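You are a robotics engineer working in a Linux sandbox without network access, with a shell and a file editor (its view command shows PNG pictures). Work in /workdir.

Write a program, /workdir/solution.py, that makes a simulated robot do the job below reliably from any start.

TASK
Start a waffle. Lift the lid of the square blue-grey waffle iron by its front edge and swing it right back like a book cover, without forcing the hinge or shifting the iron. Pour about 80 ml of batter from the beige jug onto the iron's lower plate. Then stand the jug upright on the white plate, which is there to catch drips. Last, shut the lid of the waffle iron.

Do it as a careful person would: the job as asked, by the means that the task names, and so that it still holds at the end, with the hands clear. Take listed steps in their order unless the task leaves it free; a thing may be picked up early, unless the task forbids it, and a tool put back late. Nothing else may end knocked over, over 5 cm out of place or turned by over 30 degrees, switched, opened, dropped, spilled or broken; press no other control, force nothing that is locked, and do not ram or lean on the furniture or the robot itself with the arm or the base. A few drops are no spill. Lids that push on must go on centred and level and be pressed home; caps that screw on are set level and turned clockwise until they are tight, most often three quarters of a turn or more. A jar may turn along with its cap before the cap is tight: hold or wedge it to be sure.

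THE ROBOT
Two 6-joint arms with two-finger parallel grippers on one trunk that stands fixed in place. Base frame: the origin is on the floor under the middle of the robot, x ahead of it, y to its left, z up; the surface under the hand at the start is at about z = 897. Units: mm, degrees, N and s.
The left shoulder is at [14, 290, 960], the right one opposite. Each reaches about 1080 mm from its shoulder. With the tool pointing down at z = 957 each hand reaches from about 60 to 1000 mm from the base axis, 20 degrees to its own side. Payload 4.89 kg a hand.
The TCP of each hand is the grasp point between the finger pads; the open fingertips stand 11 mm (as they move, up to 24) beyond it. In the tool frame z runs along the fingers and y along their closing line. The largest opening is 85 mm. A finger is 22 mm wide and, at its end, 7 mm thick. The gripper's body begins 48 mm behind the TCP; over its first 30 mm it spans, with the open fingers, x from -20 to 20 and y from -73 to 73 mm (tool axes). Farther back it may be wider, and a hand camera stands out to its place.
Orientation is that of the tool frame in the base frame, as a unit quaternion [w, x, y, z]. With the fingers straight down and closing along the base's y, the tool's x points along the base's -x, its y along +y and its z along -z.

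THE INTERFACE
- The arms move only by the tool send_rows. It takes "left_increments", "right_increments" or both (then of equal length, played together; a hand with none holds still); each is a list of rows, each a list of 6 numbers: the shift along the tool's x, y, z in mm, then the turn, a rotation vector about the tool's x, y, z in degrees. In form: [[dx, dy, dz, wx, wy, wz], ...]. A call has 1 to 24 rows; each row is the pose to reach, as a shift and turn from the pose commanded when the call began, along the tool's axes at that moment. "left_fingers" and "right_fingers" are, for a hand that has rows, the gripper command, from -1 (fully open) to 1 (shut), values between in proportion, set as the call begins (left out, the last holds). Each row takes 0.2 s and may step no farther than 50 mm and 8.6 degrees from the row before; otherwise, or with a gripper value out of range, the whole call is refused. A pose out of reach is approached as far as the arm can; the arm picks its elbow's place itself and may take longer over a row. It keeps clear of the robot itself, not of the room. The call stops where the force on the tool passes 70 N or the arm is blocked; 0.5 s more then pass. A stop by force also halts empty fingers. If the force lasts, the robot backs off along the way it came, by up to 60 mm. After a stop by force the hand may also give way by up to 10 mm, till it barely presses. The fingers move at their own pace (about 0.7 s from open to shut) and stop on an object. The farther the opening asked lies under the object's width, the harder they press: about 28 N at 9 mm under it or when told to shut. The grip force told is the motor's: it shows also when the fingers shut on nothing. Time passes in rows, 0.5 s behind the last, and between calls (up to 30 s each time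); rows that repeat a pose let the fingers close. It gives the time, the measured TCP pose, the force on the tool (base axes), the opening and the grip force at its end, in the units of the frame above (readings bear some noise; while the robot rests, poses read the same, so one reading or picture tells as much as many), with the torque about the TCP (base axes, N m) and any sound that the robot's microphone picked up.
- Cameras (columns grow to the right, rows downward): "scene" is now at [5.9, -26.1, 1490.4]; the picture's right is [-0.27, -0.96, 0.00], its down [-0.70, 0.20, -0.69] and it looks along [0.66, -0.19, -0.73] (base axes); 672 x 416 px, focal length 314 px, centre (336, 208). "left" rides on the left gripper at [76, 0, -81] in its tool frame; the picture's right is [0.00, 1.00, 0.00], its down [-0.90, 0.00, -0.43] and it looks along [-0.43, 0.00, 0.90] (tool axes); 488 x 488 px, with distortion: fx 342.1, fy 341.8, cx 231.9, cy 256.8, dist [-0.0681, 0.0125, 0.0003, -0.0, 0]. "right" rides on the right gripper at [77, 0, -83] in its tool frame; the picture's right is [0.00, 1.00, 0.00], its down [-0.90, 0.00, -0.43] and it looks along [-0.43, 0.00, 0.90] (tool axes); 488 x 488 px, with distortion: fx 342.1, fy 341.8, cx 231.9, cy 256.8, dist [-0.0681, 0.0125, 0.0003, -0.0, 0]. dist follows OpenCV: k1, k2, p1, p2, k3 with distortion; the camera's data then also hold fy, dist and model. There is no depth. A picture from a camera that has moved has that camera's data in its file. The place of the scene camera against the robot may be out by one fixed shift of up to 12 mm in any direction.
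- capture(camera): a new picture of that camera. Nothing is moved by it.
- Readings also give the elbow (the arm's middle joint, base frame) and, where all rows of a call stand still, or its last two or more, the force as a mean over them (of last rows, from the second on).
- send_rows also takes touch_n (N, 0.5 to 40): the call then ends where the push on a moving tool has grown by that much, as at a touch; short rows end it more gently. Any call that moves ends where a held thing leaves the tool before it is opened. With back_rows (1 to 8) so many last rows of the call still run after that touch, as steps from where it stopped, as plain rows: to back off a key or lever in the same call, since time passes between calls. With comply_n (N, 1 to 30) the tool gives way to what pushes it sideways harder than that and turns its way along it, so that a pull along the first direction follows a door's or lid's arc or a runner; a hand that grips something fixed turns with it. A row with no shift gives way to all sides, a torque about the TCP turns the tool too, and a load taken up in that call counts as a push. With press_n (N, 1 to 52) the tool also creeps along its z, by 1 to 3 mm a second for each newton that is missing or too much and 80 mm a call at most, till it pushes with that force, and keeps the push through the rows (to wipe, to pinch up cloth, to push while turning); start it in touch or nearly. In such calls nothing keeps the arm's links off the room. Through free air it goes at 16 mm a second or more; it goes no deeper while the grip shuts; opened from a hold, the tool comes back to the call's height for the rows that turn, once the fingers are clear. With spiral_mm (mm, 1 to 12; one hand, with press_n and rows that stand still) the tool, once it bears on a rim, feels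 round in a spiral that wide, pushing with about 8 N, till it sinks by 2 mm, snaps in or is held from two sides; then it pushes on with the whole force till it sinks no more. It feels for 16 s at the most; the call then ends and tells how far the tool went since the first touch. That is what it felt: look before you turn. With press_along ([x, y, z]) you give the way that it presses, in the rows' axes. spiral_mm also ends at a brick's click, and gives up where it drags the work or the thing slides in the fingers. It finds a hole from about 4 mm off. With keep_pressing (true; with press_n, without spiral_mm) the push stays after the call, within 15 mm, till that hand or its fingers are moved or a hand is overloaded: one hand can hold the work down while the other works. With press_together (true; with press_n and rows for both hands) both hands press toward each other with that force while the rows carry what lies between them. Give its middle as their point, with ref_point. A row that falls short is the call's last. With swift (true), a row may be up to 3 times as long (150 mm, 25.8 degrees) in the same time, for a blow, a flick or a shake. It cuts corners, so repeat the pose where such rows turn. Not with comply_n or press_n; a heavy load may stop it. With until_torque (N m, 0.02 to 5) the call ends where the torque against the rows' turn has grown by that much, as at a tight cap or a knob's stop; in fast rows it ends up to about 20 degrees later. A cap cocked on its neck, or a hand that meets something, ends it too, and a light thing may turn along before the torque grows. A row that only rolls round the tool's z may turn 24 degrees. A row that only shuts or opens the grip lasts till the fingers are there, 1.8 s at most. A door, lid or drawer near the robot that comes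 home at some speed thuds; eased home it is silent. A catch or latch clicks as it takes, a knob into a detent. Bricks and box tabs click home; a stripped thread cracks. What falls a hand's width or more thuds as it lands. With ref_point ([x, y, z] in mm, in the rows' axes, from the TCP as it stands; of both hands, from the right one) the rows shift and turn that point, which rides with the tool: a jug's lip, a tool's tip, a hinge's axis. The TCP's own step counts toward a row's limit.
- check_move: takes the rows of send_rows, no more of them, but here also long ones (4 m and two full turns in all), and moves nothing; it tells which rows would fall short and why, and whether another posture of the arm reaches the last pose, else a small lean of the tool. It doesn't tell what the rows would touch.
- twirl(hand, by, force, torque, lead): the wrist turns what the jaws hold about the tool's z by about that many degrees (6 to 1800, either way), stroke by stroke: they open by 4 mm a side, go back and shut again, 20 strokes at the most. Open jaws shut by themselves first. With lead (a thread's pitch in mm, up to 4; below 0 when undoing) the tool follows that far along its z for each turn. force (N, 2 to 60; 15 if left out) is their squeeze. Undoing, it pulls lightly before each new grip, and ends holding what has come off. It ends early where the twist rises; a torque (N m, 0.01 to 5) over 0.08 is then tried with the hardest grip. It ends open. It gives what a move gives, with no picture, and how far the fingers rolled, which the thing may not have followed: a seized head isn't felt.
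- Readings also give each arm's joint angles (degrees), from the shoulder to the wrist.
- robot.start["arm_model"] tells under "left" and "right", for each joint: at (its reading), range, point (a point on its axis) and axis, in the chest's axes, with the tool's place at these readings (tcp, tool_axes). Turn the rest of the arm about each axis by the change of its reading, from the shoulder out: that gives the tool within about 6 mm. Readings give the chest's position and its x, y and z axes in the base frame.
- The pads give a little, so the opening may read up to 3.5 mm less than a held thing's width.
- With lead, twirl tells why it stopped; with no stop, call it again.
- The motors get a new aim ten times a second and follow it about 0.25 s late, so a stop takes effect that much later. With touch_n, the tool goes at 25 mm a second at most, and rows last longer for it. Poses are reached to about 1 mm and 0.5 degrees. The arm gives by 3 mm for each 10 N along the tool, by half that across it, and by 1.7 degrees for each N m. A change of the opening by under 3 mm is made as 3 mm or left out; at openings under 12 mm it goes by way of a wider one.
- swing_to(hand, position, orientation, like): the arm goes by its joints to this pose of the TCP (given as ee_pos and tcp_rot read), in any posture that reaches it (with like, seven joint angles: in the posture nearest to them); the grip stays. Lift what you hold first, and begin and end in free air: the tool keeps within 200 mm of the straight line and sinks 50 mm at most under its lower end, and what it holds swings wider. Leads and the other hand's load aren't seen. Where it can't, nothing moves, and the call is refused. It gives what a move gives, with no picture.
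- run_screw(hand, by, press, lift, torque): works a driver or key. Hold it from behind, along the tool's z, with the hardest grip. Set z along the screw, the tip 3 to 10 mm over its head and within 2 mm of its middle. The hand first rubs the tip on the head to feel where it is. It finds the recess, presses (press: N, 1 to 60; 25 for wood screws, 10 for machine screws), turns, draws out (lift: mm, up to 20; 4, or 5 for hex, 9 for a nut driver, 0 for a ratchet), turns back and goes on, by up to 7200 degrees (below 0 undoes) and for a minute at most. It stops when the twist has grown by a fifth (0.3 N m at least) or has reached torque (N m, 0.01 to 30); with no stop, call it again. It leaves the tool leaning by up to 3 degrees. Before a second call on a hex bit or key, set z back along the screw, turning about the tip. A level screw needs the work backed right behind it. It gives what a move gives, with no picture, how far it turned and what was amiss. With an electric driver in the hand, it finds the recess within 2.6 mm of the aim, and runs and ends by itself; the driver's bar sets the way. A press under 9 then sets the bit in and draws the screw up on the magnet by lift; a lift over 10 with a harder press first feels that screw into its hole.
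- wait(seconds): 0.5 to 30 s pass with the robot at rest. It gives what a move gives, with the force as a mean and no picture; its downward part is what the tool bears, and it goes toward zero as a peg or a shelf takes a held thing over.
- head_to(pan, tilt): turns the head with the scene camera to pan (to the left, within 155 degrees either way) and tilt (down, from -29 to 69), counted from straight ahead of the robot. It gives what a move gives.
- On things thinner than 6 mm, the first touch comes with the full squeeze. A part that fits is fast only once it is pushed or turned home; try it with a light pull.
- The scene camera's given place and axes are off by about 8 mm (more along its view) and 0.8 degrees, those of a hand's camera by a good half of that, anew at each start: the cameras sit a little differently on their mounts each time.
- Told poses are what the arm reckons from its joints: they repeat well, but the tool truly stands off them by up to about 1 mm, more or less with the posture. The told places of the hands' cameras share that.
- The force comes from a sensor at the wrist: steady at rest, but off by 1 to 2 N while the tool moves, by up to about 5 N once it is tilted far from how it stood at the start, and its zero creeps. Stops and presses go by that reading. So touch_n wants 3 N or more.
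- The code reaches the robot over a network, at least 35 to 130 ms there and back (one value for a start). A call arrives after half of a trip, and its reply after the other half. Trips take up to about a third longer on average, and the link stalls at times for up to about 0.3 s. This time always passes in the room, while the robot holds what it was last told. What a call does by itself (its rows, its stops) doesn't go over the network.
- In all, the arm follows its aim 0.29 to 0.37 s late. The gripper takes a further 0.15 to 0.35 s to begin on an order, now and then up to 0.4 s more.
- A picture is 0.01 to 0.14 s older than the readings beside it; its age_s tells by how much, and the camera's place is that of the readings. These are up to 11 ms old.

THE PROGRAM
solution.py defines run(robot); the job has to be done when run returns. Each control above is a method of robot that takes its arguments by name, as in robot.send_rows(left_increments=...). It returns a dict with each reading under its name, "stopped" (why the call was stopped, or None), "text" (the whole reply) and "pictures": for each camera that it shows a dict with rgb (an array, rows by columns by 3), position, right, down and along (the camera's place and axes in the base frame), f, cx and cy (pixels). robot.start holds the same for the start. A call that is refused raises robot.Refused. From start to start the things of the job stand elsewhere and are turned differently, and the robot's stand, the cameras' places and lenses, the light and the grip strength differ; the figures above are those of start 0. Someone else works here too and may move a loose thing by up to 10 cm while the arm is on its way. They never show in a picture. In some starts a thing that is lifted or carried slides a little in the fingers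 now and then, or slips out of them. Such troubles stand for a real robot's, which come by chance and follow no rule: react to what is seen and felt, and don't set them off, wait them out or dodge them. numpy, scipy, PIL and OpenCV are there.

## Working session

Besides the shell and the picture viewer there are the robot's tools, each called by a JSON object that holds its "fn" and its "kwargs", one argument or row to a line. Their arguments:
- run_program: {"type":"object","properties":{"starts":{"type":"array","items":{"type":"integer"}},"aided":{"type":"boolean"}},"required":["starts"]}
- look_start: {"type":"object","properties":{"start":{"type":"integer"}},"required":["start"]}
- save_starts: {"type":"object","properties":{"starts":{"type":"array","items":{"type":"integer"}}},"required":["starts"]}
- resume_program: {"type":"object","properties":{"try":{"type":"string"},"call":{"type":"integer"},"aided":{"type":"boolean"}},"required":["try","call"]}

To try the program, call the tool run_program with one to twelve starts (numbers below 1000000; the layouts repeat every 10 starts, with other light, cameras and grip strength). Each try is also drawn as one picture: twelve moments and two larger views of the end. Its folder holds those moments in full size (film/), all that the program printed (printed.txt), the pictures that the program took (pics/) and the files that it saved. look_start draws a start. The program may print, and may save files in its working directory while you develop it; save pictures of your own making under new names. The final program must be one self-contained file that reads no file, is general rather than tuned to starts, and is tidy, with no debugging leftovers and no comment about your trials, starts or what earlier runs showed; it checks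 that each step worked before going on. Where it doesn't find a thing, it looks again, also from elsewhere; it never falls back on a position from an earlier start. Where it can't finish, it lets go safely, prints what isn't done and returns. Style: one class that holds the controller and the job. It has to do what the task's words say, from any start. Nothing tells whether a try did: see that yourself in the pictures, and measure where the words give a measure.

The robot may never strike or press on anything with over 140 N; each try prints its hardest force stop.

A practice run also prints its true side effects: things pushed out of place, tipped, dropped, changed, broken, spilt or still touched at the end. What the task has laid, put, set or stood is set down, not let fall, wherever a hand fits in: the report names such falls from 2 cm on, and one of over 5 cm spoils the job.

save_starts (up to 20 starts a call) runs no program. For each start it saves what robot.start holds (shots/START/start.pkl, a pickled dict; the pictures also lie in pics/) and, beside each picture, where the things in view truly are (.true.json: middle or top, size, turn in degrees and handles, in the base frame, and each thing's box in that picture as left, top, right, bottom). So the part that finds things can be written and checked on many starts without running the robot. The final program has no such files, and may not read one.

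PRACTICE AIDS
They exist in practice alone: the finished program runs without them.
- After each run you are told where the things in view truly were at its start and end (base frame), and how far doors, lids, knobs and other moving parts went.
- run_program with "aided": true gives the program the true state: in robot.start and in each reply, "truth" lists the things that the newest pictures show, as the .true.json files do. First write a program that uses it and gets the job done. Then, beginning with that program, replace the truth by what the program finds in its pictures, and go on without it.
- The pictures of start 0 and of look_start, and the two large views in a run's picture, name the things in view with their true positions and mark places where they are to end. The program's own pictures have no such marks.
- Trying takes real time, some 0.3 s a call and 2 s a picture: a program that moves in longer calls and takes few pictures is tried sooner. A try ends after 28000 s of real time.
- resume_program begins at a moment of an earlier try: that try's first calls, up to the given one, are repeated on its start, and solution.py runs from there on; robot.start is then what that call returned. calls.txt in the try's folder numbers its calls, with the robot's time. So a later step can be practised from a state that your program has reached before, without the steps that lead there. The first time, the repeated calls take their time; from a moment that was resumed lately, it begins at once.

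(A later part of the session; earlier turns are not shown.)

```bash
cd /workdir; cat dev/p1_head.py dev/p2_motion.py
```

```text
"""Start a waffle: open the iron, pour 80 ml of batter, stand the jug on the plate, shut the iron.

Poses are 4x4 matrices in the base frame (mm, degrees). Each thing has a frame at its foot: the
iron's under the middle of its pan with x towards the hinge, the jug's under its axis with x towards
the spout, the plate's under its middle. Things are found by fitting their outlines to the pictures.
"""
from itertools import product
from types import SimpleNamespace

import cv2
import numpy as np
from scipy import ndimage
from scipy.spatial.transform import Rotation

HANDS = ("left", "right")
X, Y, Z = np.eye(3)
COUNTER_Z = 897.0
PORTION_ML = 80.0

# The right arm; the left one is its mirror image.
SHOULDER = np.array([60.0, -420.0, 960.0])
UPPER_ARM, FOREARM, WRIST_SIDE, WRIST_LINK, TOOL_LENGTH = 425.0, 392.0, 134.0, 100.0, 242.0
TOOL_AT_ZERO = np.array([[-1.0, 0, 0], [0, 0, 1], [0, 1, 0]])
JOINT_RANGE = np.array([[-165, 165], [-90, 107], [14, 158], [-60, 235], [18, 162], [-168, 168]], float)
STEEP, LEVEL = 1, -1  # the wrist's two postures, named after the tool directions that they suit
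MIRROR = np.diag([1.0, -1, 1, 1])
CAMERA_IN_TOOL = np.array([76.5, 0, -82.0])
SIGHT_IN_TOOL = np.array([-0.233, 0, 0.972])  # a line of sight that passes clear of the fingers

# The things, each in its own frame.
LID_BAR, LID_HINGE = np.array([-134.7, 0, 82.7]), np.array([100.0, 0, 70])
LID_OPEN = 100.0
PAN_TOP, PAN_HALF = 64.0, 92.0
JUG_HEIGHT, JUG_RADIUS = 120.0, 52.0
JUG_FLOOR, JUG_BORE = 4.0, (43.8, 48.5)  # inner radius at the floor and at the rim
JUG_LIP = np.array([53.5, 0, 120])
JUG_TOE = np.array([46.0, 0, 0])  # the edge of the foot under the spout
JUG_BAR, JUG_BAR_SLOPE = np.array([-64.3, 0, 102.3]), 6.5  # the upper bar of the handle
JUG_BEND = np.array([-81.0, 0, 96])  # the bend at that bar's outer end
FLAT_GRIP = (8.0, 14.5)  # the openings at which that bar lies between the pads
FIRM_DEPTH = (-6.0, 12.0)  # and the places of its bend along the fingers at which it does
JUG_SAG = (11.7, 12.9, 14.5), (-1.5, 1.2, 4.0)  # openings, and how far the jug then tilts beyond its aim
PLATE_FLOOR = 8.0
CARRY_HEIGHT = 130.0  # of the jug's foot: it clears the pan even if it hangs from its handle

# What hides edges from a camera: boxes (low corner, high corner, radius added round them).
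BULK = {"iron": [((-97, -74, 0), (81, 74, 40), 25), ((-78, -78, 0), (78, 78, 63), 12)],
        "lid": [((-69, -74, 70), (69, 74, 97), 25), ((-82, -82, 64), (82, 82, 80), 8),
                ((-135, -44, 73), (-135, 44, 93), 10)],
        "jug": [((0, 0, 0), (0, 0, 120), 51)],
        "handle": [((-86, 0, 94), (-50, 0, 112), 8)]}

# Spots on each thing and the range of their colour: L over the picture's median, a and b less the median.
COLOURS = {"iron": (list(product((-60, 0, 60), (-65, 0, 65), (97,))) + list(product((-122,), (-60, -30, 0, 30, 60), (16, 28))),
                    (0.33, -16, -28), (2.0, -4, -7)),
           "body": (list(product((-20, 0, 20), (-20, 0, 20), (15, 40))), (0.3, -7, -6), (2.0, 7, 18)),
           "plate": (list(product((-50, 0, 50), (-50, 0, 50), (10,))), (0.95, -11, -15), (3.0, 4, 5))}

# Space that the arms leave to the room and to the iron's neighbours: boxes in the iron's frame.
FAR = 3000.0
ROOM = {
    "counter": [((-349, -FAR, -FAR), (FAR, FAR, 0))],
    "wall": [((266, -FAR, 0), (FAR, FAR, FAR)), ((-54, -FAR, 600), (FAR, FAR, FAR))],
    "neighbours": [((-69, -FAR, 0), (FAR, -270, FAR)), ((-109, -FAR, 0), (FAR, -240, 25)),
                   ((-174, 190, 0), (FAR, FAR, 130)), ((-174, 560, 0), (FAR, FAR, 260)),
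                   ((-324, 275, 0), (FAR, FAR, 60))],
}


# ---------------------------------------------------------------------- geometry

def unit(v):
    v = np.asarray(v, float)
    return v / np.linalg.norm(v, axis=-1, keepdims=True)


def turn(axis, degrees):
    """Rotation matrix, or a stack of them for several angles."""
    return Rotation.from_rotvec(np.radians(np.asarray(degrees, float))[..., None] * axis).as_matrix()


def pose(position=(0, 0, 0), rotation=np.eye(3)):
    position = np.asarray(position, float)
    T = np.zeros(np.broadcast_shapes(position.shape[:-1], rotation.shape[:-2]) + (4, 4))
    T[..., :3, :3], T[..., :3, 3], T[..., 3, 3] = rotation, position, 1
    return T


def apply(T, points):
    return np.asarray(points, float) @ np.swapaxes(T[..., :3, :3], -1, -2) + T[..., None, :3, 3]


def swung(centre, axis, degrees):
    """The motion that turns about an axis through a given point."""
    return pose(centre, turn(axis, degrees)) @ pose(-np.asarray(centre, float))


def on_counter(x, y, yaw=0.0, height=0.0):
    return pose((x, y, COUNTER_Z + height), turn(Z, yaw))


def heading(vector):
    return np.degrees(np.arctan2(vector[1], vector[0]))


def lean(T):
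    """The angle between a frame's z and the vertical."""
    return np.degrees(np.arccos(np.clip(T[2, 2], -1, 1)))


def pointing(azimuth, pitch):
    """Tool orientation: fingers towards the azimuth, pitched down, closing level, camera underneath."""
    return turn(Z, azimuth) @ turn(Y, pitch + 90)


def gap(a, b):
    """Distance and angle between two poses."""
    angle = Rotation.from_matrix(a[:3, :3].T @ b[:3, :3]).magnitude()
    return np.linalg.norm(a[:3, 3] - b[:3, 3]), np.degrees(angle)


def straight(a, b, mm, degrees=4.0):
    """Poses from a to b along a straight line, in steps no longer than those given."""
    distance, angle = gap(a, b)
    s = np.linspace(0, 1, int(np.ceil(max(distance / mm, angle / degrees, 1))) + 1)[:, None]
    spin = Rotation.from_matrix(a[:3, :3].T @ b[:3, :3]).as_rotvec()
    return pose(a[:3, 3] + s * (b[:3, 3] - a[:3, 3]), a[:3, :3] @ Rotation.from_rotvec(s * spin).as_matrix())


def eased(count):
    """Shares of a way, up to 1, with a soft start and end."""
    return (1 - np.cos(np.linspace(0, np.pi, count + 1)[1:])) / 2


def circle(radius, z, angles):
    a = np.radians(angles)
    return np.stack(np.broadcast_arrays(radius * np.cos(a), radius * np.sin(a), z), -1)


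def beyond(box, points):
    """How far points lie outside a box (frame, low corner, high corner, added radius): sideways, and up or down."""
    frame, low, high, rounding = box
    local = (points - frame[:3, 3]) @ frame[:3, :3]
    excess = np.maximum(low - local, local - high)
    return np.linalg.norm(np.maximum(excess[..., :2], 0), axis=-1) - rounding, excess[..., 2]


# ---------------------------------------------------------------------- outlines

def edge(points, radius=0.0, facing=(0, 0, 0), also=(0, 0, 0), shade=0):
    """Rows (place, direction, facing, also, radius, shade) for both sides of an edge, sharp or rounded.

    A side counts where it looks both of the ways given. Shade is 1 or -1 if it is brighter or darker beyond."""
    along = unit(np.gradient(points, axis=0, edge_order=2))
    rest = [np.broadcast_to(v, points.shape) for v in (facing, also)]
    rest += [np.broadcast_to(v, len(points)) for v in (radius, shade)]
    return np.vstack([np.column_stack([points, way * along] + rest) for way in (1, -1)])


def line(start, end, count, radius=0.0, **sides):
    return edge(np.linspace(start, end, count), radius, **sides)


def ring(radius, z, count, facing=1, **sides):
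    outward = circle(1.0, 0.0, np.linspace(0, 360, count, endpoint=False))
    return edge(radius * outward + z * Z, facing=facing * outward, **sides)


def rectangle(front, back, half, corner, z, fillet, **sides):
    """The edge round a level rectangle with round corners, itself rounded by a fillet."""
    centres = [(x, y * (half - corner), z)
               for x, y in ((back - corner, 1), (front + corner, 1), (front + corner, -1), (back - corner, -1))]
    rows = []
    for k, centre in enumerate(centres):
        outward, side = circle(1.0, 0.0, 90 * k + np.array([15, 45, 75])), circle(1.0, 0.0, 90 * k + 90)
        rows.append(edge(centre + (corner - fillet) * outward, fillet, outward, **sides))
        run_along = np.linspace(centre, centres[(k + 1) % 4], 14)
        rows.append(edge(run_along + (corner - fillet) * side, fillet, side, **sides))
    return np.vstack(rows)


def tube(corners, radius, counts, **sides):
    """The edges of a round handle that runs through corners, with bends at them."""
    corners = np.array(corners, float)
    bend = 14.5 * unit(np.diff(corners, axis=0))
    starts, ends = np.vstack([corners[0], corners[1:-1] + bend[1:]]), np.vstack([corners[1:-1] - bend[:-1], corners[-1]])
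    s = np.array([0.2, 0.4, 0.6, 0.8])[:, None]
    runs = [np.linspace(a, b, count) for a, b, count in zip(starts, ends, counts)]
    runs += [(1 - s) ** 2 * a + 2 * s * (1 - s) * c + s ** 2 * b for a, c, b in zip(ends, corners[1:], starts[1:])]
    return np.vstack([edge(points, radius, **sides) for points in runs])


OUTLINES = {name: np.vstack(edges) for name, edges in {
    "finger": [line((11, 1.6, -24), (11, 1.6, 5), 14, facing=-Y, shade=-1),
               line((11, 6.73, -24), (11, 6.73, -4), 10, facing=Y, shade=-1),
               line((11, 2, -26.23), (11, 5.2, -26.23), 6, facing=-Z, shade=-1),
               line((5.78, 1, 6.09), (5.78, 5, 6.09), 6, 5.22, facing=Z),
               line((6, 0.2, 11.31), (-5, 0.2, 11.31), 7, facing=Z, shade=1),
               line((-11, 0.2, 3), (-11, 0.2, -23), 14, facing=-X, shade=1)],
    "iron": [rectangle(-121.5, 103, 99.1, 24.6, 32.9, 6.4, also=Z), rectangle(-121.7, 103, 99.3, 24.6, 5.7, 0, also=-Z),
             rectangle(-89.8, 89.6, 89.9, 13, 58.9, 4.2, also=Z, shade=1),
             rectangle(-89.8, 89.6, 89.9, 13, 39.8, 0, also=-Z, shade=1)],
    "lid": [rectangle(-93.2, 94.2, 99.1, 24.9, 88.7, 8.8, also=Z), rectangle(-93.2, 94.2, 99.1, 24.9, 75.2, 3.8, also=-Z),
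            rectangle(-91.5, 89.9, 89.9, 2, 66.6, 0, shade=1),
            tube([(-101, 50.3, 82.7), LID_BAR + 50.3 * Y, LID_BAR - 50.3 * Y, (-101, -50.3, 82.7)], 7.6, (6, 20, 6), shade=1)],
    "jug": [ring(51.9, 120, 40), ring(48.7, 120, 40, facing=-1, shade=-1), ring(45.9, 1, 30, also=-Z),
            line((0, 0, 8), (0, 0, 112), 14, np.linspace(47.4, 51.3, 14))],
    "handle": [tube([(-54, 0, 29.6), (-84.1, 0, 35.6), (-87.8, 0, 98), (-55, 0, 103.8)], 5.7, (7, 14, 8)),
               line((52, 12.9, 121.5), (62.1, 2.6, 121.5), 5, facing=X), line((52, -12.9, 121.5), (62.1, -2.6, 121.5), 5, facing=X)],
    "batter": [ring(1.0, 0, 90, shade=1)],
    "plate": [ring(93.9, 20.4, 48, shade=-1), ring(97.2, 21, 48, shade=1), ring(100.2, 21.1, 48, shade=-1)],
}.items()}


def run(robot):
    WaffleJob(robot).run()


class WaffleJob:
    """The controller and the job.

    A step that cannot be done raises RuntimeError; a jug that shifts in the fingers raises InterruptedError."""

    def __init__(self, robot):
        self.robot = robot
        self.state = robot.start
        self.aim = {hand: self.tool(hand) for hand in HANDS}
        self.mount = {camera: np.eye(4) for camera in HANDS + ("scene",)}  # true against told place
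        self.at = {}  # the frames of the things that have been found
        self.room = None  # the iron's frame as first seen
        self.lid_angle = 0.0
        self.holder = None  # the hand that has the jug
        self.grip = None  # that hand's pose in the jug's frame
        self.full = None  # the ml in the jug before the pouring

    # ------------------------------------------------------------------ arm model

    def joints(self, hand, T, wrist_sign=None):
        """Joint angles for a stack of tool poses; NaN where the pose is out of reach.

        wrist_sign picks one of the wrist's two postures, by default the present one."""
        sign = wrist_sign or self.wrist_sign(hand)
        if hand == "left":
            T = MIRROR @ T @ MIRROR
        wrist = T[:, :3, 3] - TOOL_LENGTH * T[:, :3, 2] - SHOULDER
        radius = np.maximum(np.hypot(wrist[:, 0], wrist[:, 1]), WRIST_SIDE)
        q1 = np.arctan2(wrist[:, 1], wrist[:, 0]) - np.arcsin(WRIST_SIDE / radius)
        M = turn(Z, -np.degrees(q1)) @ T[:, :3, :3] @ TOOL_AT_ZERO.T
        q5 = sign * np.arccos(np.clip(M[:, 1, 1], -1, 1))
        q6 = np.arctan2(-sign * M[:, 1, 0], sign * M[:, 1, 2])
        link = np.arctan2(-sign * M[:, 0, 1], -sign * M[:, 2, 1])
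        out = np.sqrt(radius ** 2 - WRIST_SIDE ** 2) - WRIST_LINK * np.cos(link)
        up = wrist[:, 2] + WRIST_LINK * np.sin(link)
        cosine = (out ** 2 + up ** 2 - UPPER_ARM ** 2 - FOREARM ** 2) / (2 * UPPER_ARM * FOREARM)
        q3 = np.arccos(np.where(np.abs(cosine) <= 1, cosine, np.nan))
        q2 = np.arctan2(out, up) - np.arctan2(FOREARM * np.sin(q3), UPPER_ARM + FOREARM * np.cos(q3))
        return np.degrees(np.stack([q1, q2, q3, q2 + q3 - link, q5, q6], 1))

    @staticmethod
    def forward(hand, q):
        """Tool poses, and the centres and radii of spheres that cover the arm, for a stack of joint angles."""
        link_frame = turn(Y, q[:, 1] + q[:, 2] - q[:, 3])
        link = link_frame @ X
        elbow = turn(Y, q[:, 1]) @ (UPPER_ARM * Z)
        wrist = elbow + turn(Y, q[:, 1] + q[:, 2]) @ (FOREARM * Z)
        balls = [(s * elbow + 138 * Y, 58) for s in np.linspace(0, 1, 7)] + [(elbow + 70 * Y, 62), (elbow, 60)]
        balls += [(elbow + s * (wrist - elbow) + 7 * Y, 45) for s in np.linspace(0.15, 0.85, 6)]
        balls += [(wrist - 12 * Y, 47), (wrist + 60 * Y, 45)]
        balls += [(wrist + WRIST_SIDE * Y + s * link, 47) for s in (-15, 45)]
        base = pose(SHOULDER, turn(Z, q[:, 0]))
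        centres = apply(base, np.stack([centre for centre, _ in balls], 1))
        rotation = link_frame @ turn(X, -q[:, 4]) @ turn(Y, q[:, 5]) @ TOOL_AT_ZERO
        T = base @ pose(wrist + WRIST_SIDE * Y + WRIST_LINK * link, rotation) @ pose(TOOL_LENGTH * Z)
        if hand == "left":
            T, centres = MIRROR @ T @ MIRROR, centres * (1, -1, 1)
        return T, centres, np.array([radius for _, radius in balls], float)

    def wrist_sign(self, hand):
        return 1 if self.state[hand + "_joint angles"][5] > 0 else -1

    def bodies(self, hand, T, width, wrist_sign=None):
        """Spheres (centres, radii) for the arm, the gripper's body and the fingers along a path."""
        _, arm, arm_radii = self.forward(hand, self.joints(hand, T, wrist_sign))
        body = np.array([(0, 0, z, 45) for z in (-100, -145, -190, -230, -262)]
                        + [(80, 0, -92, 32), (45, 0, -110, 28), (0, 0, -70, 28)], float)
        fingers = np.array([(0, side * (width / 2 * share + y), z, radius) for side in (1, -1)
                            for share, y, z, radius in ((1, 4, 10, 13), (1, 9, -15, 15), (0.5, 32, -45, 22),
                                                        (0.3, 35, -72, 22))])
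        return {"arm": (arm, arm_radii), "hand": (apply(T, body[:, :3]), body[:, 3]),
                "fingers": (apply(T, fingers[:, :3]), fingers[:, 3])}

    @staticmethod
    def jug_spheres(jug):
        points = np.vstack([circle(r, z, np.arange(0, 360, 30)) for r, z in ((45, 4), (47, 60), (48, 116))]
                           + [[(62, 0, 116), (-89, 0, 40), (-89, 0, 100)]])
        return apply(jug, points), np.full(len(points), 5.0)

    # ------------------------------------------------------------------ clearance

    def solids(self):
        """What stands about: name -> list of (frame, low corner, high corner, corner radius)."""
        solids = {}
        if self.room is None:
            return {"counter": [(on_counter(0, 0), (300, -FAR, -FAR), (FAR, FAR, 150), 0),
                                (on_counter(0, 0), (620, -FAR, -FAR), (FAR, FAR, FAR), 0)]}
        for name, boxes in ROOM.items():
            solids[name] = [(self.room, low, high, 0) for low, high in boxes]
        iron = self.at["iron"]
        lid = iron @ swung(LID_HINGE, Y, self.lid_angle)
        solids["iron"] = [(iron, (-132, -100, 0), (110, 100, 40), 0),
                          (iron, (-PAN_HALF, -PAN_HALF, 0), (110, PAN_HALF, PAN_TOP), 0)]
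        solids["lid"] = [(lid, (-96, -99, 64), (106, 99, 98), 0), (lid, (-143, -58, 75), (-96, 58, 91), 0)]
        if "plate" in self.at:
            solids["plate"] = [(self.at["plate"], (0, 0, 0), (0, 0, 21), 103)]
        if "jug" in self.at and self.holder is None:
            solids["jug"] = [(self.at["jug"], (0, 0, 0), (0, 0, JUG_HEIGHT), JUG_RADIUS),
                             (self.at["jug"], (-89, 0, 24), (60, 0, 110), 6)]
        return solids

    @staticmethod
    def solid_distance(solid, centres, radii):
        return (np.hypot(*np.maximum(beyond(solid, centres), 0)) - radii).min()

    @staticmethod
    def sphere_distance(a, b):
        return (np.linalg.norm(a[0][:, :, None] - b[0][:, None], axis=-1) - a[1][:, None] - b[1]).min()

    def clearance(self, hand, path, width=45.0, touching=(), grip=None, other=None, wrist_sign=None):
        """The least free space in mm along a path of tool poses; -inf if the arm cannot follow it.

        touching names the solids that the fingers, or the jug held with grip, are meant to reach.
        other is the pose of the other hand, if not its present one."""
        path = np.reshape(path, (-1, 4, 4))
        q = self.joints(hand, path, wrist_sign)
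        q[:, 4] = np.abs(q[:, 4])
        if not np.all((q > JOINT_RANGE[:, 0]) & (q < JOINT_RANGE[:, 1])) or np.any(np.abs(np.diff(q[:, 5])) > 170):
            return -np.inf
        parts = self.bodies(hand, path, width, wrist_sign)
        if grip is not None:
            parts["jug"] = self.jug_spheres(path @ np.linalg.inv(grip))
        far_hand = self.other(hand)
        far_pose = (self.aim[far_hand] if other is None else other)[None]
        far_parts = list(self.bodies(far_hand, far_pose, 85).values())
        if self.holder == far_hand:
            far_parts.append(self.jug_spheres(far_pose @ np.linalg.inv(self.grip)))
        own_arm = parts["arm"][0][:, :-4], parts["arm"][1][:-4]
        trunk = (np.eye(4), (-200, -110, 0), (110, 110, 1700), 0)
        free = []
        for part, spheres in parts.items():
            for name, solids in self.solids().items():
                if name == "jug" and grip is not None or part in ("fingers", "jug") and name in touching:
                    continue
                if part == "hand" and name in touching and name in ("jug", "lid"):
                    continue
                allowance = -15 if part == "arm" else 10 if part == "jug" else 0
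                free += [self.solid_distance(solid, *spheres) + allowance for solid in solids]
            free += [self.sphere_distance(spheres, far) - 20 for far in far_parts]
            free.append(self.solid_distance(trunk, *spheres))
            if part != "arm":
                free.append(self.sphere_distance(spheres, own_arm) + 15)
        return min(free)

    # ------------------------------------------------------------------ motion

    @staticmethod
    def other(hand):
        return HANDS[hand == "left"]

    def tool(self, hand):
        w, x, y, z = self.state[hand + "_tcp_rot"]
        return pose(self.state[hand + "_ee_pos"], Rotation.from_quat([x, y, z, w]).as_matrix())

    def width(self, hand):
        return self.state[hand + "_grip_width"]

    def follow(self, hand, path, width=None, bound=False, **options):
        """Run through tool poses, one per row. Returns why the motion was stopped, or None.

        A hand that is bound to the lid goes on from its last aim rather than from its measured pose."""
        for first in range(0, len(path), 24):
            part = np.asarray(path[first:first + 24])
            origin = self.aim[hand] if bound or first else self.tool(hand)
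            steps = np.linalg.inv(origin) @ part
            rows = np.hstack([steps[:, :3, 3], np.degrees(Rotation.from_matrix(steps[:, :3, :3]).as_rotvec())])
            call = {hand + "_increments": rows.round(3).tolist()}
            if width is not None:
                call[hand + "_fingers"] = float(np.clip(1 - width / 42.5, -1, 1))
            self.state = self.robot.send_rows(**call, **options)
            if self.state["stopped"]:
                self.aim[hand] = self.tool(hand)
                return self.state["stopped"]
            self.aim[hand] = part[-1]
        return None

    def drive(self, hand, path, **options):
        """Follow a path on which nothing is to be met."""
        stop = self.follow(hand, path, **options)
        distance, angle = gap(self.tool(hand), path[-1])
        if stop or distance > 12 or angle > 4:
            raise RuntimeError(f"the {hand} arm did not get through: {stop or 'it fell short'}")

    def set_fingers(self, hand, width):
        self.follow(hand, [self.aim[hand]] * 3, width=width, bound=True)

    def pause(self, seconds):
        self.state = self.robot.wait(seconds=seconds)

    def joint_route(self, hand, poses):
        """Tool poses along straight lines in joint space through the given poses."""
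        corners = self.joints(hand, np.array(poses))
        if np.isnan(corners).any():
            return None
        q = np.vstack([np.linspace(a, b, int(np.abs(b - a).max()) + 2) for a, b in zip(corners, corners[1:])])
        T = self.forward(hand, q)[0]
        shift = np.linalg.norm(np.diff(T[:, :3, 3], axis=0), axis=1)
        spin = Rotation.from_matrix(np.swapaxes(T[:-1, :3, :3], 1, 2) @ T[1:, :3, :3]).magnitude()
        rows = np.r_[0, np.cumsum(np.maximum(shift / 36, np.degrees(spin) / 7))]
        marks = np.linspace(0, rows[-1], int(np.ceil(rows[-1])) + 1)
        return self.forward(hand, np.stack([np.interp(marks, rows, column) for column in q.T], 1))[0]

    def travel(self, hand, goal, width=None):
        """Take an empty hand through free air, by a detour if that leaves more room."""
        start = self.tool(hand)
        if max(gap(start, goal)) < 1:
            return self.set_fingers(hand, width) if width is not None else None
        span = max(self.width(hand), width or 0)
        enough = min(35, self.clearance(hand, start, span) - 3, self.clearance(hand, goal, span) - 3)
        offsets = [None, (0, 0, 70), (-40, 0, 150), (-110, 0, 60), (0, 0, 200), (-60, 0, 240)]
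        park = self.park_pose(hand)
        hubs = [None, pose(-np.sign(park[1, 3]) * 470 * Y + (70, 0, 60)) @ park, park]
        best, most = None, -np.inf
        for hub, leave, arrive in sorted(product(range(3), range(6), range(6)), key=lambda d: 2 * d[0] + d[1] + d[2]):
            poses = [start] + ([pose(offsets[leave]) @ start] if leave else []) + ([hubs[hub]] if hub else [])
            poses += ([pose(offsets[arrive]) @ goal] if arrive else []) + [goal]
            path = self.joint_route(hand, poses)
            free = -np.inf if path is None else self.clearance(hand, path[1:], span)
            if free > most:
                best, most = path, free
            if most >= max(enough, 3):
                break
        if most < min(enough, 0) or best is None:
            raise RuntimeError(f"no free way for the {hand} arm")
        self.drive(hand, list(best[1:]) + [goal], width=width)

    def park_pose(self, hand, wrist_sign=None):
        side = 1 if hand == "left" else -1
        if (wrist_sign or self.wrist_sign(hand)) == STEEP:
            return pose((320, side * 620, 1270), pointing(0, 90))
        return pose((545, side * 540, 1300), pointing(side * 5, 0) @ turn(Z, 180))

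    def set_wrist(self, hand, wrist_sign):
        """Change the wrist's posture, in the free air of the parking place."""
        if self.wrist_sign(hand) == wrist_sign:
            return
        self.park(hand)
        goal = self.park_pose(hand, wrist_sign)
        like = np.insert(self.joints(hand, goal[None], wrist_sign)[0], 2, 0)
        x, y, z, w = Rotation.from_matrix(goal[:3, :3]).as_quat()
        self.state = self.robot.swing_to(hand=hand, position=goal[:3, 3].tolist(), orientation=[w, x, y, z],
                                         like=like.tolist())
        self.aim[hand] = self.tool(hand)
        if self.wrist_sign(hand) != wrist_sign:
            raise RuntimeError(f"the {hand} wrist did not turn over")

    def park(self, hand):
        self.travel(hand, self.park_pose(hand))

    def viewpoint(self, hands, target, distances, pitches, azimuths, other=None):
        """The best (clearance, hand, tool pose) from which a hand camera sees a point, preferring early options."""
        best = (-np.inf, -np.inf, None, None)
        for hand, distance, pitch, azimuth in product(hands, distances, pitches, azimuths):
            rotation = pointing(azimuth, pitch)
            T = pose(target - rotation @ (CAMERA_IN_TOOL + distance * SIGHT_IN_TOOL), rotation)
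            beside = other if self.holder else self.park_pose(self.other(hand))
            free = self.clearance(hand, T, 85, other=beside)
            merit = (min(free, 30) - 0.02 * abs(azimuth - azimuths[0]) - 0.3 * abs(pitch - pitches[0])
                     - 0.1 * abs(distance - distances[0]))
            if merit > best[0]:
                best = (merit, free, hand, T)
        return best[1:]

    def go_and_look(self, hands, target, distances, pitches, azimuths):
        """Point the camera of a free hand at a target. Returns the hand, or None if there is no room for it."""
        hands = [hand for hand in hands if hand != self.holder]
        free, hand, T = self.viewpoint(hands, target, distances, pitches, azimuths)
        if free < 5:
            return None
        if not self.holder:
            self.park(self.other(hand))
        self.travel(hand, T, width=85)
        return hand
```

```bash
cd /workdir; cat dev/p3_engine.py dev/p3_vision.py
```

```text
    # ------------------------------------------------------------------ fitting outlines to pictures

    def look(self, camera):
        """Take a picture. Returns it with its gradients, its camera's data and what may be in the way."""
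        picture = self.robot.capture(camera=camera)["pictures"][camera]
        axes = Rotation.from_matrix(np.column_stack([picture["right"], picture["down"], picture["along"]]))
        lab = cv2.cvtColor(np.asarray(picture["rgb"], np.float32) / 255, cv2.COLOR_RGB2Lab)
        soft = cv2.GaussianBlur(lab * np.float32((1, 1.5, 1.5)), (0, 0), 0.8)
        gx, gy = (cv2.Sobel(soft, cv2.CV_32F, dx, 1 - dx, scale=1 / 8) for dx in (1, 0))
        energy = (gx * gx + gy * gy).sum(2, keepdims=True) + 1.5 ** 2
        spheres = [spheres for hand in HANDS
                   for part, spheres in self.bodies(hand, self.tool(hand)[None], self.width(hand)).items()
                   if hand != camera or part == "fingers"]
        return SimpleNamespace(
            lab=lab, slope=(gx, gy), grain=np.stack([(gx * gx - gy * gy).sum(2), 2 * (gx * gy).sum(2)], -1) / energy,
            frame=pose(picture["position"], axes.as_matrix()) @ self.mount[camera],
            focal=np.array([picture["f"], picture.get("fy", picture["f"])]),
            centre=np.array([picture["cx"], picture["cy"]]), lens=np.asarray(picture.get("dist", np.zeros(5)), float),
            spheres=(np.vstack([centres[0] for centres, _ in spheres]), np.hstack([radii for _, radii in spheres])),
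            parts=[part for thing in self.at for part in self.parts(thing, self.frame(thing), self.lid_angle)])

    @staticmethod
    def project(view, points):
        local = (points - view.frame[:3, 3]) @ view.frame[:3, :3]
        depth = np.maximum(local[..., 2], 1e-3)
        x, y = np.clip(local[..., 0] / depth, -2, 2), np.clip(local[..., 1] / depth, -2, 2)
        k1, k2, p1, p2, k3 = view.lens
        r2 = x * x + y * y
        gain = 1 + r2 * (k1 + r2 * (k2 + r2 * k3)) + 2 * p1 * y + 2 * p2 * x
        return np.stack([x * gain + p2 * r2, y * gain + p1 * r2], -1) * view.focal + view.centre

    @staticmethod
    def sample(image, pixels):
        return cv2.remap(image, *np.moveaxis(pixels.astype(np.float32), -1, 0), cv2.INTER_LINEAR)

    @staticmethod
    def parts(thing, T, extra=0.0):
        """(outline, frames) for the parts of a thing; extra is the opening, the lid's angle or the batter's level."""
        extra = np.asarray(extra, float)
        if thing == "fingers":
            return [("finger", T @ side @ pose(extra[..., None] / 2 * Y)) for side in (np.eye(4), MIRROR)]
        if thing == "iron":
            return [("iron", T), ("lid", T @ swung(LID_HINGE, Y, extra))]
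        if thing == "jug":
            return [("jug", T), ("handle", T)]
        if thing == "body":
            return [("jug", T)]
        if thing == "batter":
            radius = np.interp(extra, (JUG_FLOOR, JUG_HEIGHT), JUG_BORE)[..., None, None]
            return [("batter", pose(T[..., :3, 3] + extra[..., None] * T[..., :3, 2], radius * np.eye(3)))]
        return [(thing, T)]

    def contour(self, view, parts, thin=1):
        """For each edge point of the parts: its place, pixel, outward direction, shade and whether it shows."""
        columns = []
        for name, T in parts:
            rows, turned = OUTLINES[name][::thin], np.swapaxes(T[..., :3, :3], -1, -2)
            centre, along, radius = apply(T, rows[:, :3]), unit(rows[:, 3:6] @ turned), rows[:, 12:13]
            sight = centre - view.frame[:3, 3]
            sight -= (sight * along).sum(-1, keepdims=True) * along
            distance = np.linalg.norm(sight, axis=-1, keepdims=True) + 1e-9
            share = np.minimum(radius / distance, 1)
            normal = (np.sqrt(1 - share ** 2) * np.cross(along, sight) - share * sight) / distance
            points = centre + radius * normal
            pixels = self.project(view, points)
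            step = self.project(view, points + along) - pixels + 1e-9
            shows = (share < 0.9) & np.all((pixels > 4) & (pixels < np.array(view.lab.shape[1::-1]) - 5), -1, keepdims=True)
            for way in (rows[:, 6:9], rows[:, 9:12]):
                shows &= (normal * (way @ turned)).sum(-1, keepdims=True) >= 0
            columns.append((points, pixels, unit(step[..., ::-1] * (1, -1)), np.broadcast_to(rows[:, 13:], shows.shape), shows))
        points, pixels, normals, shades, shows = (np.concatenate(column, -2) for column in zip(*columns))
        return points, pixels, normals, shades[..., 0], shows[..., 0]

    def hidden(self, view, points, thing, parts):
        """Which points of a thing lie behind its own parts, another thing or the robot."""
        if thing == "fingers":
            return np.zeros(len(points), bool)
        if thing == "batter":  # its shore shows as a dark line only where no lamp shines on it
            light = self.sample(cv2.dilate(view.lab[..., 0], np.ones((9, 9))), self.project(view, points[None]))[0]
            return light > 1.7 * np.percentile(light, 25)
        way = view.frame[:3, 3] - points
        centres, radii = view.spheres
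        share = np.clip(((centres[:, None] - points) * way).sum(-1) / (way * way).sum(-1), 0, 1)
        blocked = (np.linalg.norm(points + share[..., None] * way - centres[:, None], axis=-1) < radii[:, None]).any(0)
        ray = points[:, None] + np.linspace(0.1, 1, 60)[:, None] ** 2 * way[:, None]
        for name, T in dict(view.parts + parts).items():
            for box in BULK.get(name, ()):
                blocked |= (np.maximum(*beyond((T, *box), ray)) < -4).any(1)
        return blocked

    def agreement(self, view, parts_at, candidates, blur):
        """For each candidate, how well the picture's edges run along the outline."""
        field = cv2.GaussianBlur(view.grain, (0, 0), blur)
        thin = sum(len(OUTLINES[name]) for name, _ in parts_at(candidates[0])) // 150 + 1
        scores = []
        for batch in np.array_split(candidates, len(candidates) // 500 + 1):
            _, pixels, normals, _, shows = self.contour(view, parts_at(batch), thin)
            nx, ny, grain = normals[..., 0], normals[..., 1], self.sample(field, pixels)
            along = grain[..., 0] * (nx * nx - ny * ny) + grain[..., 1] * 2 * nx * ny
            scores.append((shows * along).sum(1) / (shows.sum(1) + 10))
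        return np.concatenate(scores)

    def likeness(self, view, thing, frames):
        """For each frame, the share of the thing's spots that have its colour."""
        spots, low, high = COLOURS[thing]
        median = np.median(view.lab.reshape(-1, 3), 0)
        colours = (self.sample(view.lab, self.project(view, apply(frames, spots))) - median * (0, 1, 1)) / (median[0], 1, 1)
        return np.all((colours > low) & (colours < high), -1).mean(-1)

    def nearest_edges(self, view, pixels, normals, shades, reach):
        """The offset in pixels from each outline point to the likeliest edge across it, and a weight for it."""
        steps = np.arange(-2 * reach, 2 * reach + 0.1, 0.25)
        slope = 0
        for shift in (-1, 0, 1):
            at = (pixels + shift * normals[:, ::-1] * (1, -1))[:, None] + steps[:, None] * normals[:, None]
            slope = slope + sum(self.sample(g, at) * normals[:, k, None, None] for k, g in enumerate(view.slope)) / 3
        strength = np.linalg.norm(slope, axis=-1) * (shades[:, None] * slope[..., 0] >= 0)
        strength = ndimage.gaussian_filter1d(strength, 1.5, axis=1)
        left, middle, right = strength[:, :-2], strength[:, 1:-1], strength[:, 2:]
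        merit = ((middle > left) & (middle >= right)) * middle / (middle + 4) * np.exp(-0.5 * (steps[1:-1] / reach) ** 2)
        best = np.arange(len(pixels)), merit.argmax(1)
        left, middle, right = left[best], middle[best], right[best]
        offset = steps[1:-1][best[1]] + 0.125 * (left - right) / np.minimum(left - 2 * middle + right, -1e-9)
        return offset, (merit[best] > 0) * middle ** 2 / (middle ** 2 + 1.5 ** 2)

    def refine(self, view, thing, parts_at, values, spread):
        """Move an outline onto the edges near it. Returns the share of it that they support, and the values."""
        for reach in (4, 3, 2, 1.5, 1, 1):
            nudged = values + np.vstack([0 * spread, np.diag(spread) / 100])
            points, pixels, normals, shades, shows = self.contour(view, parts_at(nudged))
            use = np.flatnonzero(shows[0])
            use = use[~self.hidden(view, points[0, use], thing, parts_at(values))]
            if len(use) < 10:
                return 0.0, values
            offset, weight = self.nearest_edges(view, pixels[0, use], normals[0, use], shades[0, use], reach)
            effect = 100 * ((pixels[1:, use] - pixels[0, use]) * normals[0, use]).sum(-1)
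            step = np.zeros(len(values))
            for _ in range(4):
                weighted = effect * weight / (1 + (2 * (offset - step @ effect) / reach) ** 2) ** 2
                step = np.linalg.solve(weighted @ effect.T + np.eye(len(values)),
                                       weighted @ offset - values / np.maximum(spread, 1e-6) * (spread > 0))
            values = values + step * spread
        return (weight * (np.abs(offset - step @ effect) < 1)).sum() / (len(use) + 10), values

    def fit(self, view, thing, guess, extra=0.0, pivot=(0, 0, 0), blur=2.5, tries=3, by_colour=False, **freedom):
        """Find a thing near a guessed frame. Returns (support from 0 to 1, frame, extra).

        Each of x, y, z, rx, ry, rz (along and about the guess's axes) and more (added to extra) that may
        change is given as (the range searched either way, the step), or as its likely size alone."""
        def placed(v):
            shifted = pose(v[..., :3] + pivot, turn(Z, v[..., 5]) @ turn(Y, v[..., 4]) @ turn(X, v[..., 3]))
            return guess @ shifted @ pose(-np.asarray(pivot, float)), extra + v[..., 6]

        def parts_at(v):
            return self.parts(thing, *placed(v))

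        spread, step = np.array([np.broadcast_to(freedom.get(name, 0), 2)
                                 for name in ("x", "y", "z", "rx", "ry", "rz", "more")], float).T
        axes = [np.arange(-(s // d), s // d + 1) * d if s > d else [0.0] for s, d in zip(spread, step)]
        candidates = np.stack(np.meshgrid(*axes), -1).reshape(-1, 7)
        scores = self.agreement(view, parts_at, candidates, blur)
        if by_colour:
            scores *= self.likeness(view, thing, placed(candidates)[0]) ** 2
        results = []
        for _ in range(min(tries, len(candidates))):
            start = candidates[scores.argmax()]
            support, values = self.refine(view, thing, parts_at, start, spread)
            if by_colour:
                support *= min(1, 0.2 + self.likeness(view, thing, placed(values[None])[0])[0])
            results.append((support, values))
            scores[np.all(np.abs(candidates - start) <= 2.5 * step, axis=1)] = -np.inf
        support, values = max(results, key=lambda result: result[0])
        return (support, *placed(values))

    def frame(self, thing):
        """Where a thing is now."""
        if thing == "jug" and self.holder:
            return self.tool(self.holder) @ np.linalg.inv(self.grip)
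        return self.at[thing]

    # ------------------------------------------------------------------ finding the things

    def calibrate(self, hand):
        """Correct the place of a hand's camera by where it sees the open fingers."""
        for roll in (0, 40, -40):
            self.travel(hand, self.park_pose(hand) @ pose(rotation=turn(Z, roll)), width=85)
            view, tool = self.look(hand), self.tool(hand)
            support, seen, _ = self.fit(view, "fingers", tool, self.width(hand), pivot=CAMERA_IN_TOOL,
                                        x=(18, 2), y=(14, 1.6), z=(22, 2.5), rx=0.3, ry=0.3, rz=0.3)
            if support > 0.55:
                self.mount[hand] = np.linalg.inv(view.frame) @ tool @ np.linalg.inv(seen) @ view.frame
                return
        raise RuntimeError(f"the {hand} camera does not make out its fingers")

    def overviews(self):
        """Yield pictures of the counter: by the head from several angles, then by each free hand."""
        free_hands = [hand for hand in HANDS if hand != self.holder]
        for hand in free_hands:
            self.park(hand)
        for pan, tilt in ((0, 45), (-25, 50), (25, 40)):
            self.state = self.robot.head_to(pan=pan, tilt=tilt)
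            yield self.look("scene")
        for hand, side in product(free_hands, (0, -250, 250)):
            if self.go_and_look([hand], on_counter(600, side)[:3, 3], (480, 400), (60, 75), (0, 30, -30)):
                yield self.look(hand)

    def spot(self, view, thing):
        """Search all the counter in a picture for a thing's rough place."""
        view.parts = []  # a place behind another thing must not pass for lack of edges to check
        support, T, _ = self.fit(view, "body" if thing == "jug" else thing, on_counter(640, 0), self.lid_angle,
                                 blur=1.5, tries=6, by_colour=True, x=(250, 7), y=(550, 7))
        found = support > (0.42 if thing == "jug" else 0.25)
        if found:
            self.at[thing] = T
        return found

    def survey(self):
        for hand in HANDS:
            self.calibrate(hand)
        for view in self.overviews():
            missing = [thing for thing in ("iron", "jug", "plate") if thing not in self.at and not self.spot(view, thing)]
            if not missing:
                break
        else:
            raise RuntimeError("not found: the " + ", the ".join(missing))
        self.room = self.at["iron"]
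        self.locate("iron")
        self.room = self.at["iron"]
        self.locate("jug")
        self.locate("plate")

    def locate(self, thing):
        """Fix a thing's place from close by. If it is not near its last place, look for it everywhere."""
        inspect = {"iron": self.inspect_iron, "jug": self.inspect_jug, "plate": self.inspect_plate}[thing]
        if inspect(0) or inspect(40):
            return
        for view in self.overviews():
            if self.spot(view, thing) and (inspect(0) or inspect(-40)):
                return
        raise RuntimeError(f"the {thing} was not found")

    def inspect_iron(self, azimuth):
        """Measure the iron's place and its lid's angle from above its front."""
        iron, shut = self.at["iron"], self.lid_angle < 20
        target, distance, pitches = ((-45, 0, 90), 330, (70, 60)) if shut else ((0, 0, 130), 420, (50, 60))
        hand = self.go_and_look(HANDS, apply(iron, [target])[0], (distance,), pitches, azimuth + np.array([0, 20, -20]))
        if not hand:
            return False
        view = self.look(hand)
        guesses = (self.fit(view, "iron", iron, self.lid_angle, x=(130, 5), y=(130, 5), rz=(16, 4)),
                   self.fit(view, "iron", iron, 50, x=(15, 5), y=(15, 5), more=(52, 1.5)))
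        support, iron, angle = max((self.fit(view, "iron", T, angle, blur=1.5, tries=5, x=(14, 2), y=(14, 2), z=0.5,
                                             rz=(4.5, 1.5), more=1) for _, T, angle in guesses), key=lambda fit: fit[0])
        self.note("inspect iron", support, iron, angle)
        if support > 0.4:
            self.at["iron"], self.lid_angle = iron, float(angle)
        return support > 0.4

    def confirm_lid(self, hand):
        """Measure the lid again from just before its handle. False if it is not where it was taken to be."""
        freedom = dict(x=3, y=(10, 2), z=(3, 1.5), more=(8, 0.5))
        if self.lid_angle < 20:
            freedom = dict(x=(10, 2), y=(10, 2), z=1, rz=1, more=(4, 1))
        support, iron, angle = self.fit(self.look(hand), "iron", self.at["iron"], self.lid_angle, **freedom)
        self.note("confirm iron", support, iron, angle)
        if support > 0.38:
            self.at["iron"], self.lid_angle = iron, float(angle)
        return support > 0.38

    def inspect_jug(self, azimuth):
        """Measure the standing jug's place and turn from straight above."""
        jug = self.at["jug"]
        hand = self.go_and_look(HANDS, jug[:3, 3] + JUG_HEIGHT * Z, (230, 200), (103.5, 90),
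                                azimuth + np.array([0, 30, -30, 60, -60]))
        if not hand:
            return False
        view = self.look(hand)
        _, jug, _ = self.fit(view, "body", jug, x=(130, 4), y=(130, 4))
        on_handle, jug, _ = self.fit(view, "handle", jug, blur=1.5, tries=5, rz=(180, 1.5))
        support, jug, _ = self.fit(view, "jug", jug, x=1, y=1, rz=1)
        self.note("inspect jug", support, jug, on_handle)
        found = support > 0.38 and on_handle > 0.15
        if found:
            self.at["jug"] = jug
        return found

    def confirm_jug(self, hand):
        """Measure the jug again from just before its handle. False if it is not where it was taken to be."""
        support, jug, _ = self.fit(self.look(hand), "jug", self.at["jug"], tries=5, x=(10, 2), y=1, z=1, rz=(14, 2))
        self.note("confirm jug", support, jug, 0)
        found = support > 0.38 + 0.014 * np.linalg.norm(apply(jug, [JUG_BAR]) - apply(self.at["jug"], [JUG_BAR]))
        if found:
            self.at["jug"] = jug
        return found

    def inspect_plate(self, azimuth):
        """Measure the plate's place from above, or from the side under the jug if that is held over it."""
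        pitches = (103.5, 85, 65)
        if self.holder:
            azimuth += heading(self.aim[self.holder][:3, 2]) + (70 if self.holder == "left" else -70)
            pitches = (55, 65)
        hand = self.go_and_look(HANDS, self.at["plate"][:3, 3] + 20 * Z, (380, 330), pitches,
                                azimuth + np.array([0, 30, -30, 60, -60, 90, -90]))
        if not hand:
            return False
        view = self.look(hand)
        guesses = self.at["plate"], self.fit(view, "plate", self.at["plate"], x=(130, 4), y=(130, 4))[1]
        support, plate, _ = max((self.fit(view, "plate", T, blur=1, tries=5, x=(6, 1), y=(6, 1), z=1) for T in guesses),
                                key=lambda fit: fit[0])
        self.note("inspect plate", support, plate, 0)
        if support > 0.4:
            self.at["plate"] = on_counter(*plate[:2, 3])
        return support > 0.4

    def see_grip(self, rim):
        """Learn how the jug sits in the fingers, from the middle of its rim and the holding hand's view of its handle."""
        jug = self.frame("jug")
        support, seen, _ = self.fit(self.look(self.holder), "handle", jug, pivot=JUG_BAR, tries=4,
                                    x=(6, 2), y=(24, 2), z=2, rx=3, ry=(9, 1.5), rz=10)
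        rim, bend = apply(np.linalg.inv(jug), [rim, apply(seen if support > 0.4 else jug, [JUG_BEND])[0]])
        self.grip = np.linalg.inv(pose(rim * (1, 1, 0), turn(Z, heading(rim - bend)))) @ self.grip
        self.note("see grip", support, self.frame("jug"), apply(np.linalg.inv(self.grip), [JUG_BEND])[0, 2])

    def read_level(self, watcher):
        """The batter's level above the foot of the held jug, seen from straight above; None if it is not made out."""
        self.pause(1.5)
        view = self.look(watcher)
        self.check_width()
        support, jug, _ = self.fit(view, "body", self.frame("jug"), tries=5, x=(10, 2), y=(36, 2), z=(6, 2))
        if support < 0.4:
            return None
        self.see_grip(apply(jug, [JUG_HEIGHT * Z])[0])
        support, jug, level = self.fit(view, "batter", jug, 55, pivot=JUG_HEIGHT * Z, blur=1.5, tries=5,
                                       more=(50, 2), rx=(6, 1), ry=(6, 1))
        self.note("level", support, jug, level)
        return float(level) if support > 0.45 else None
```

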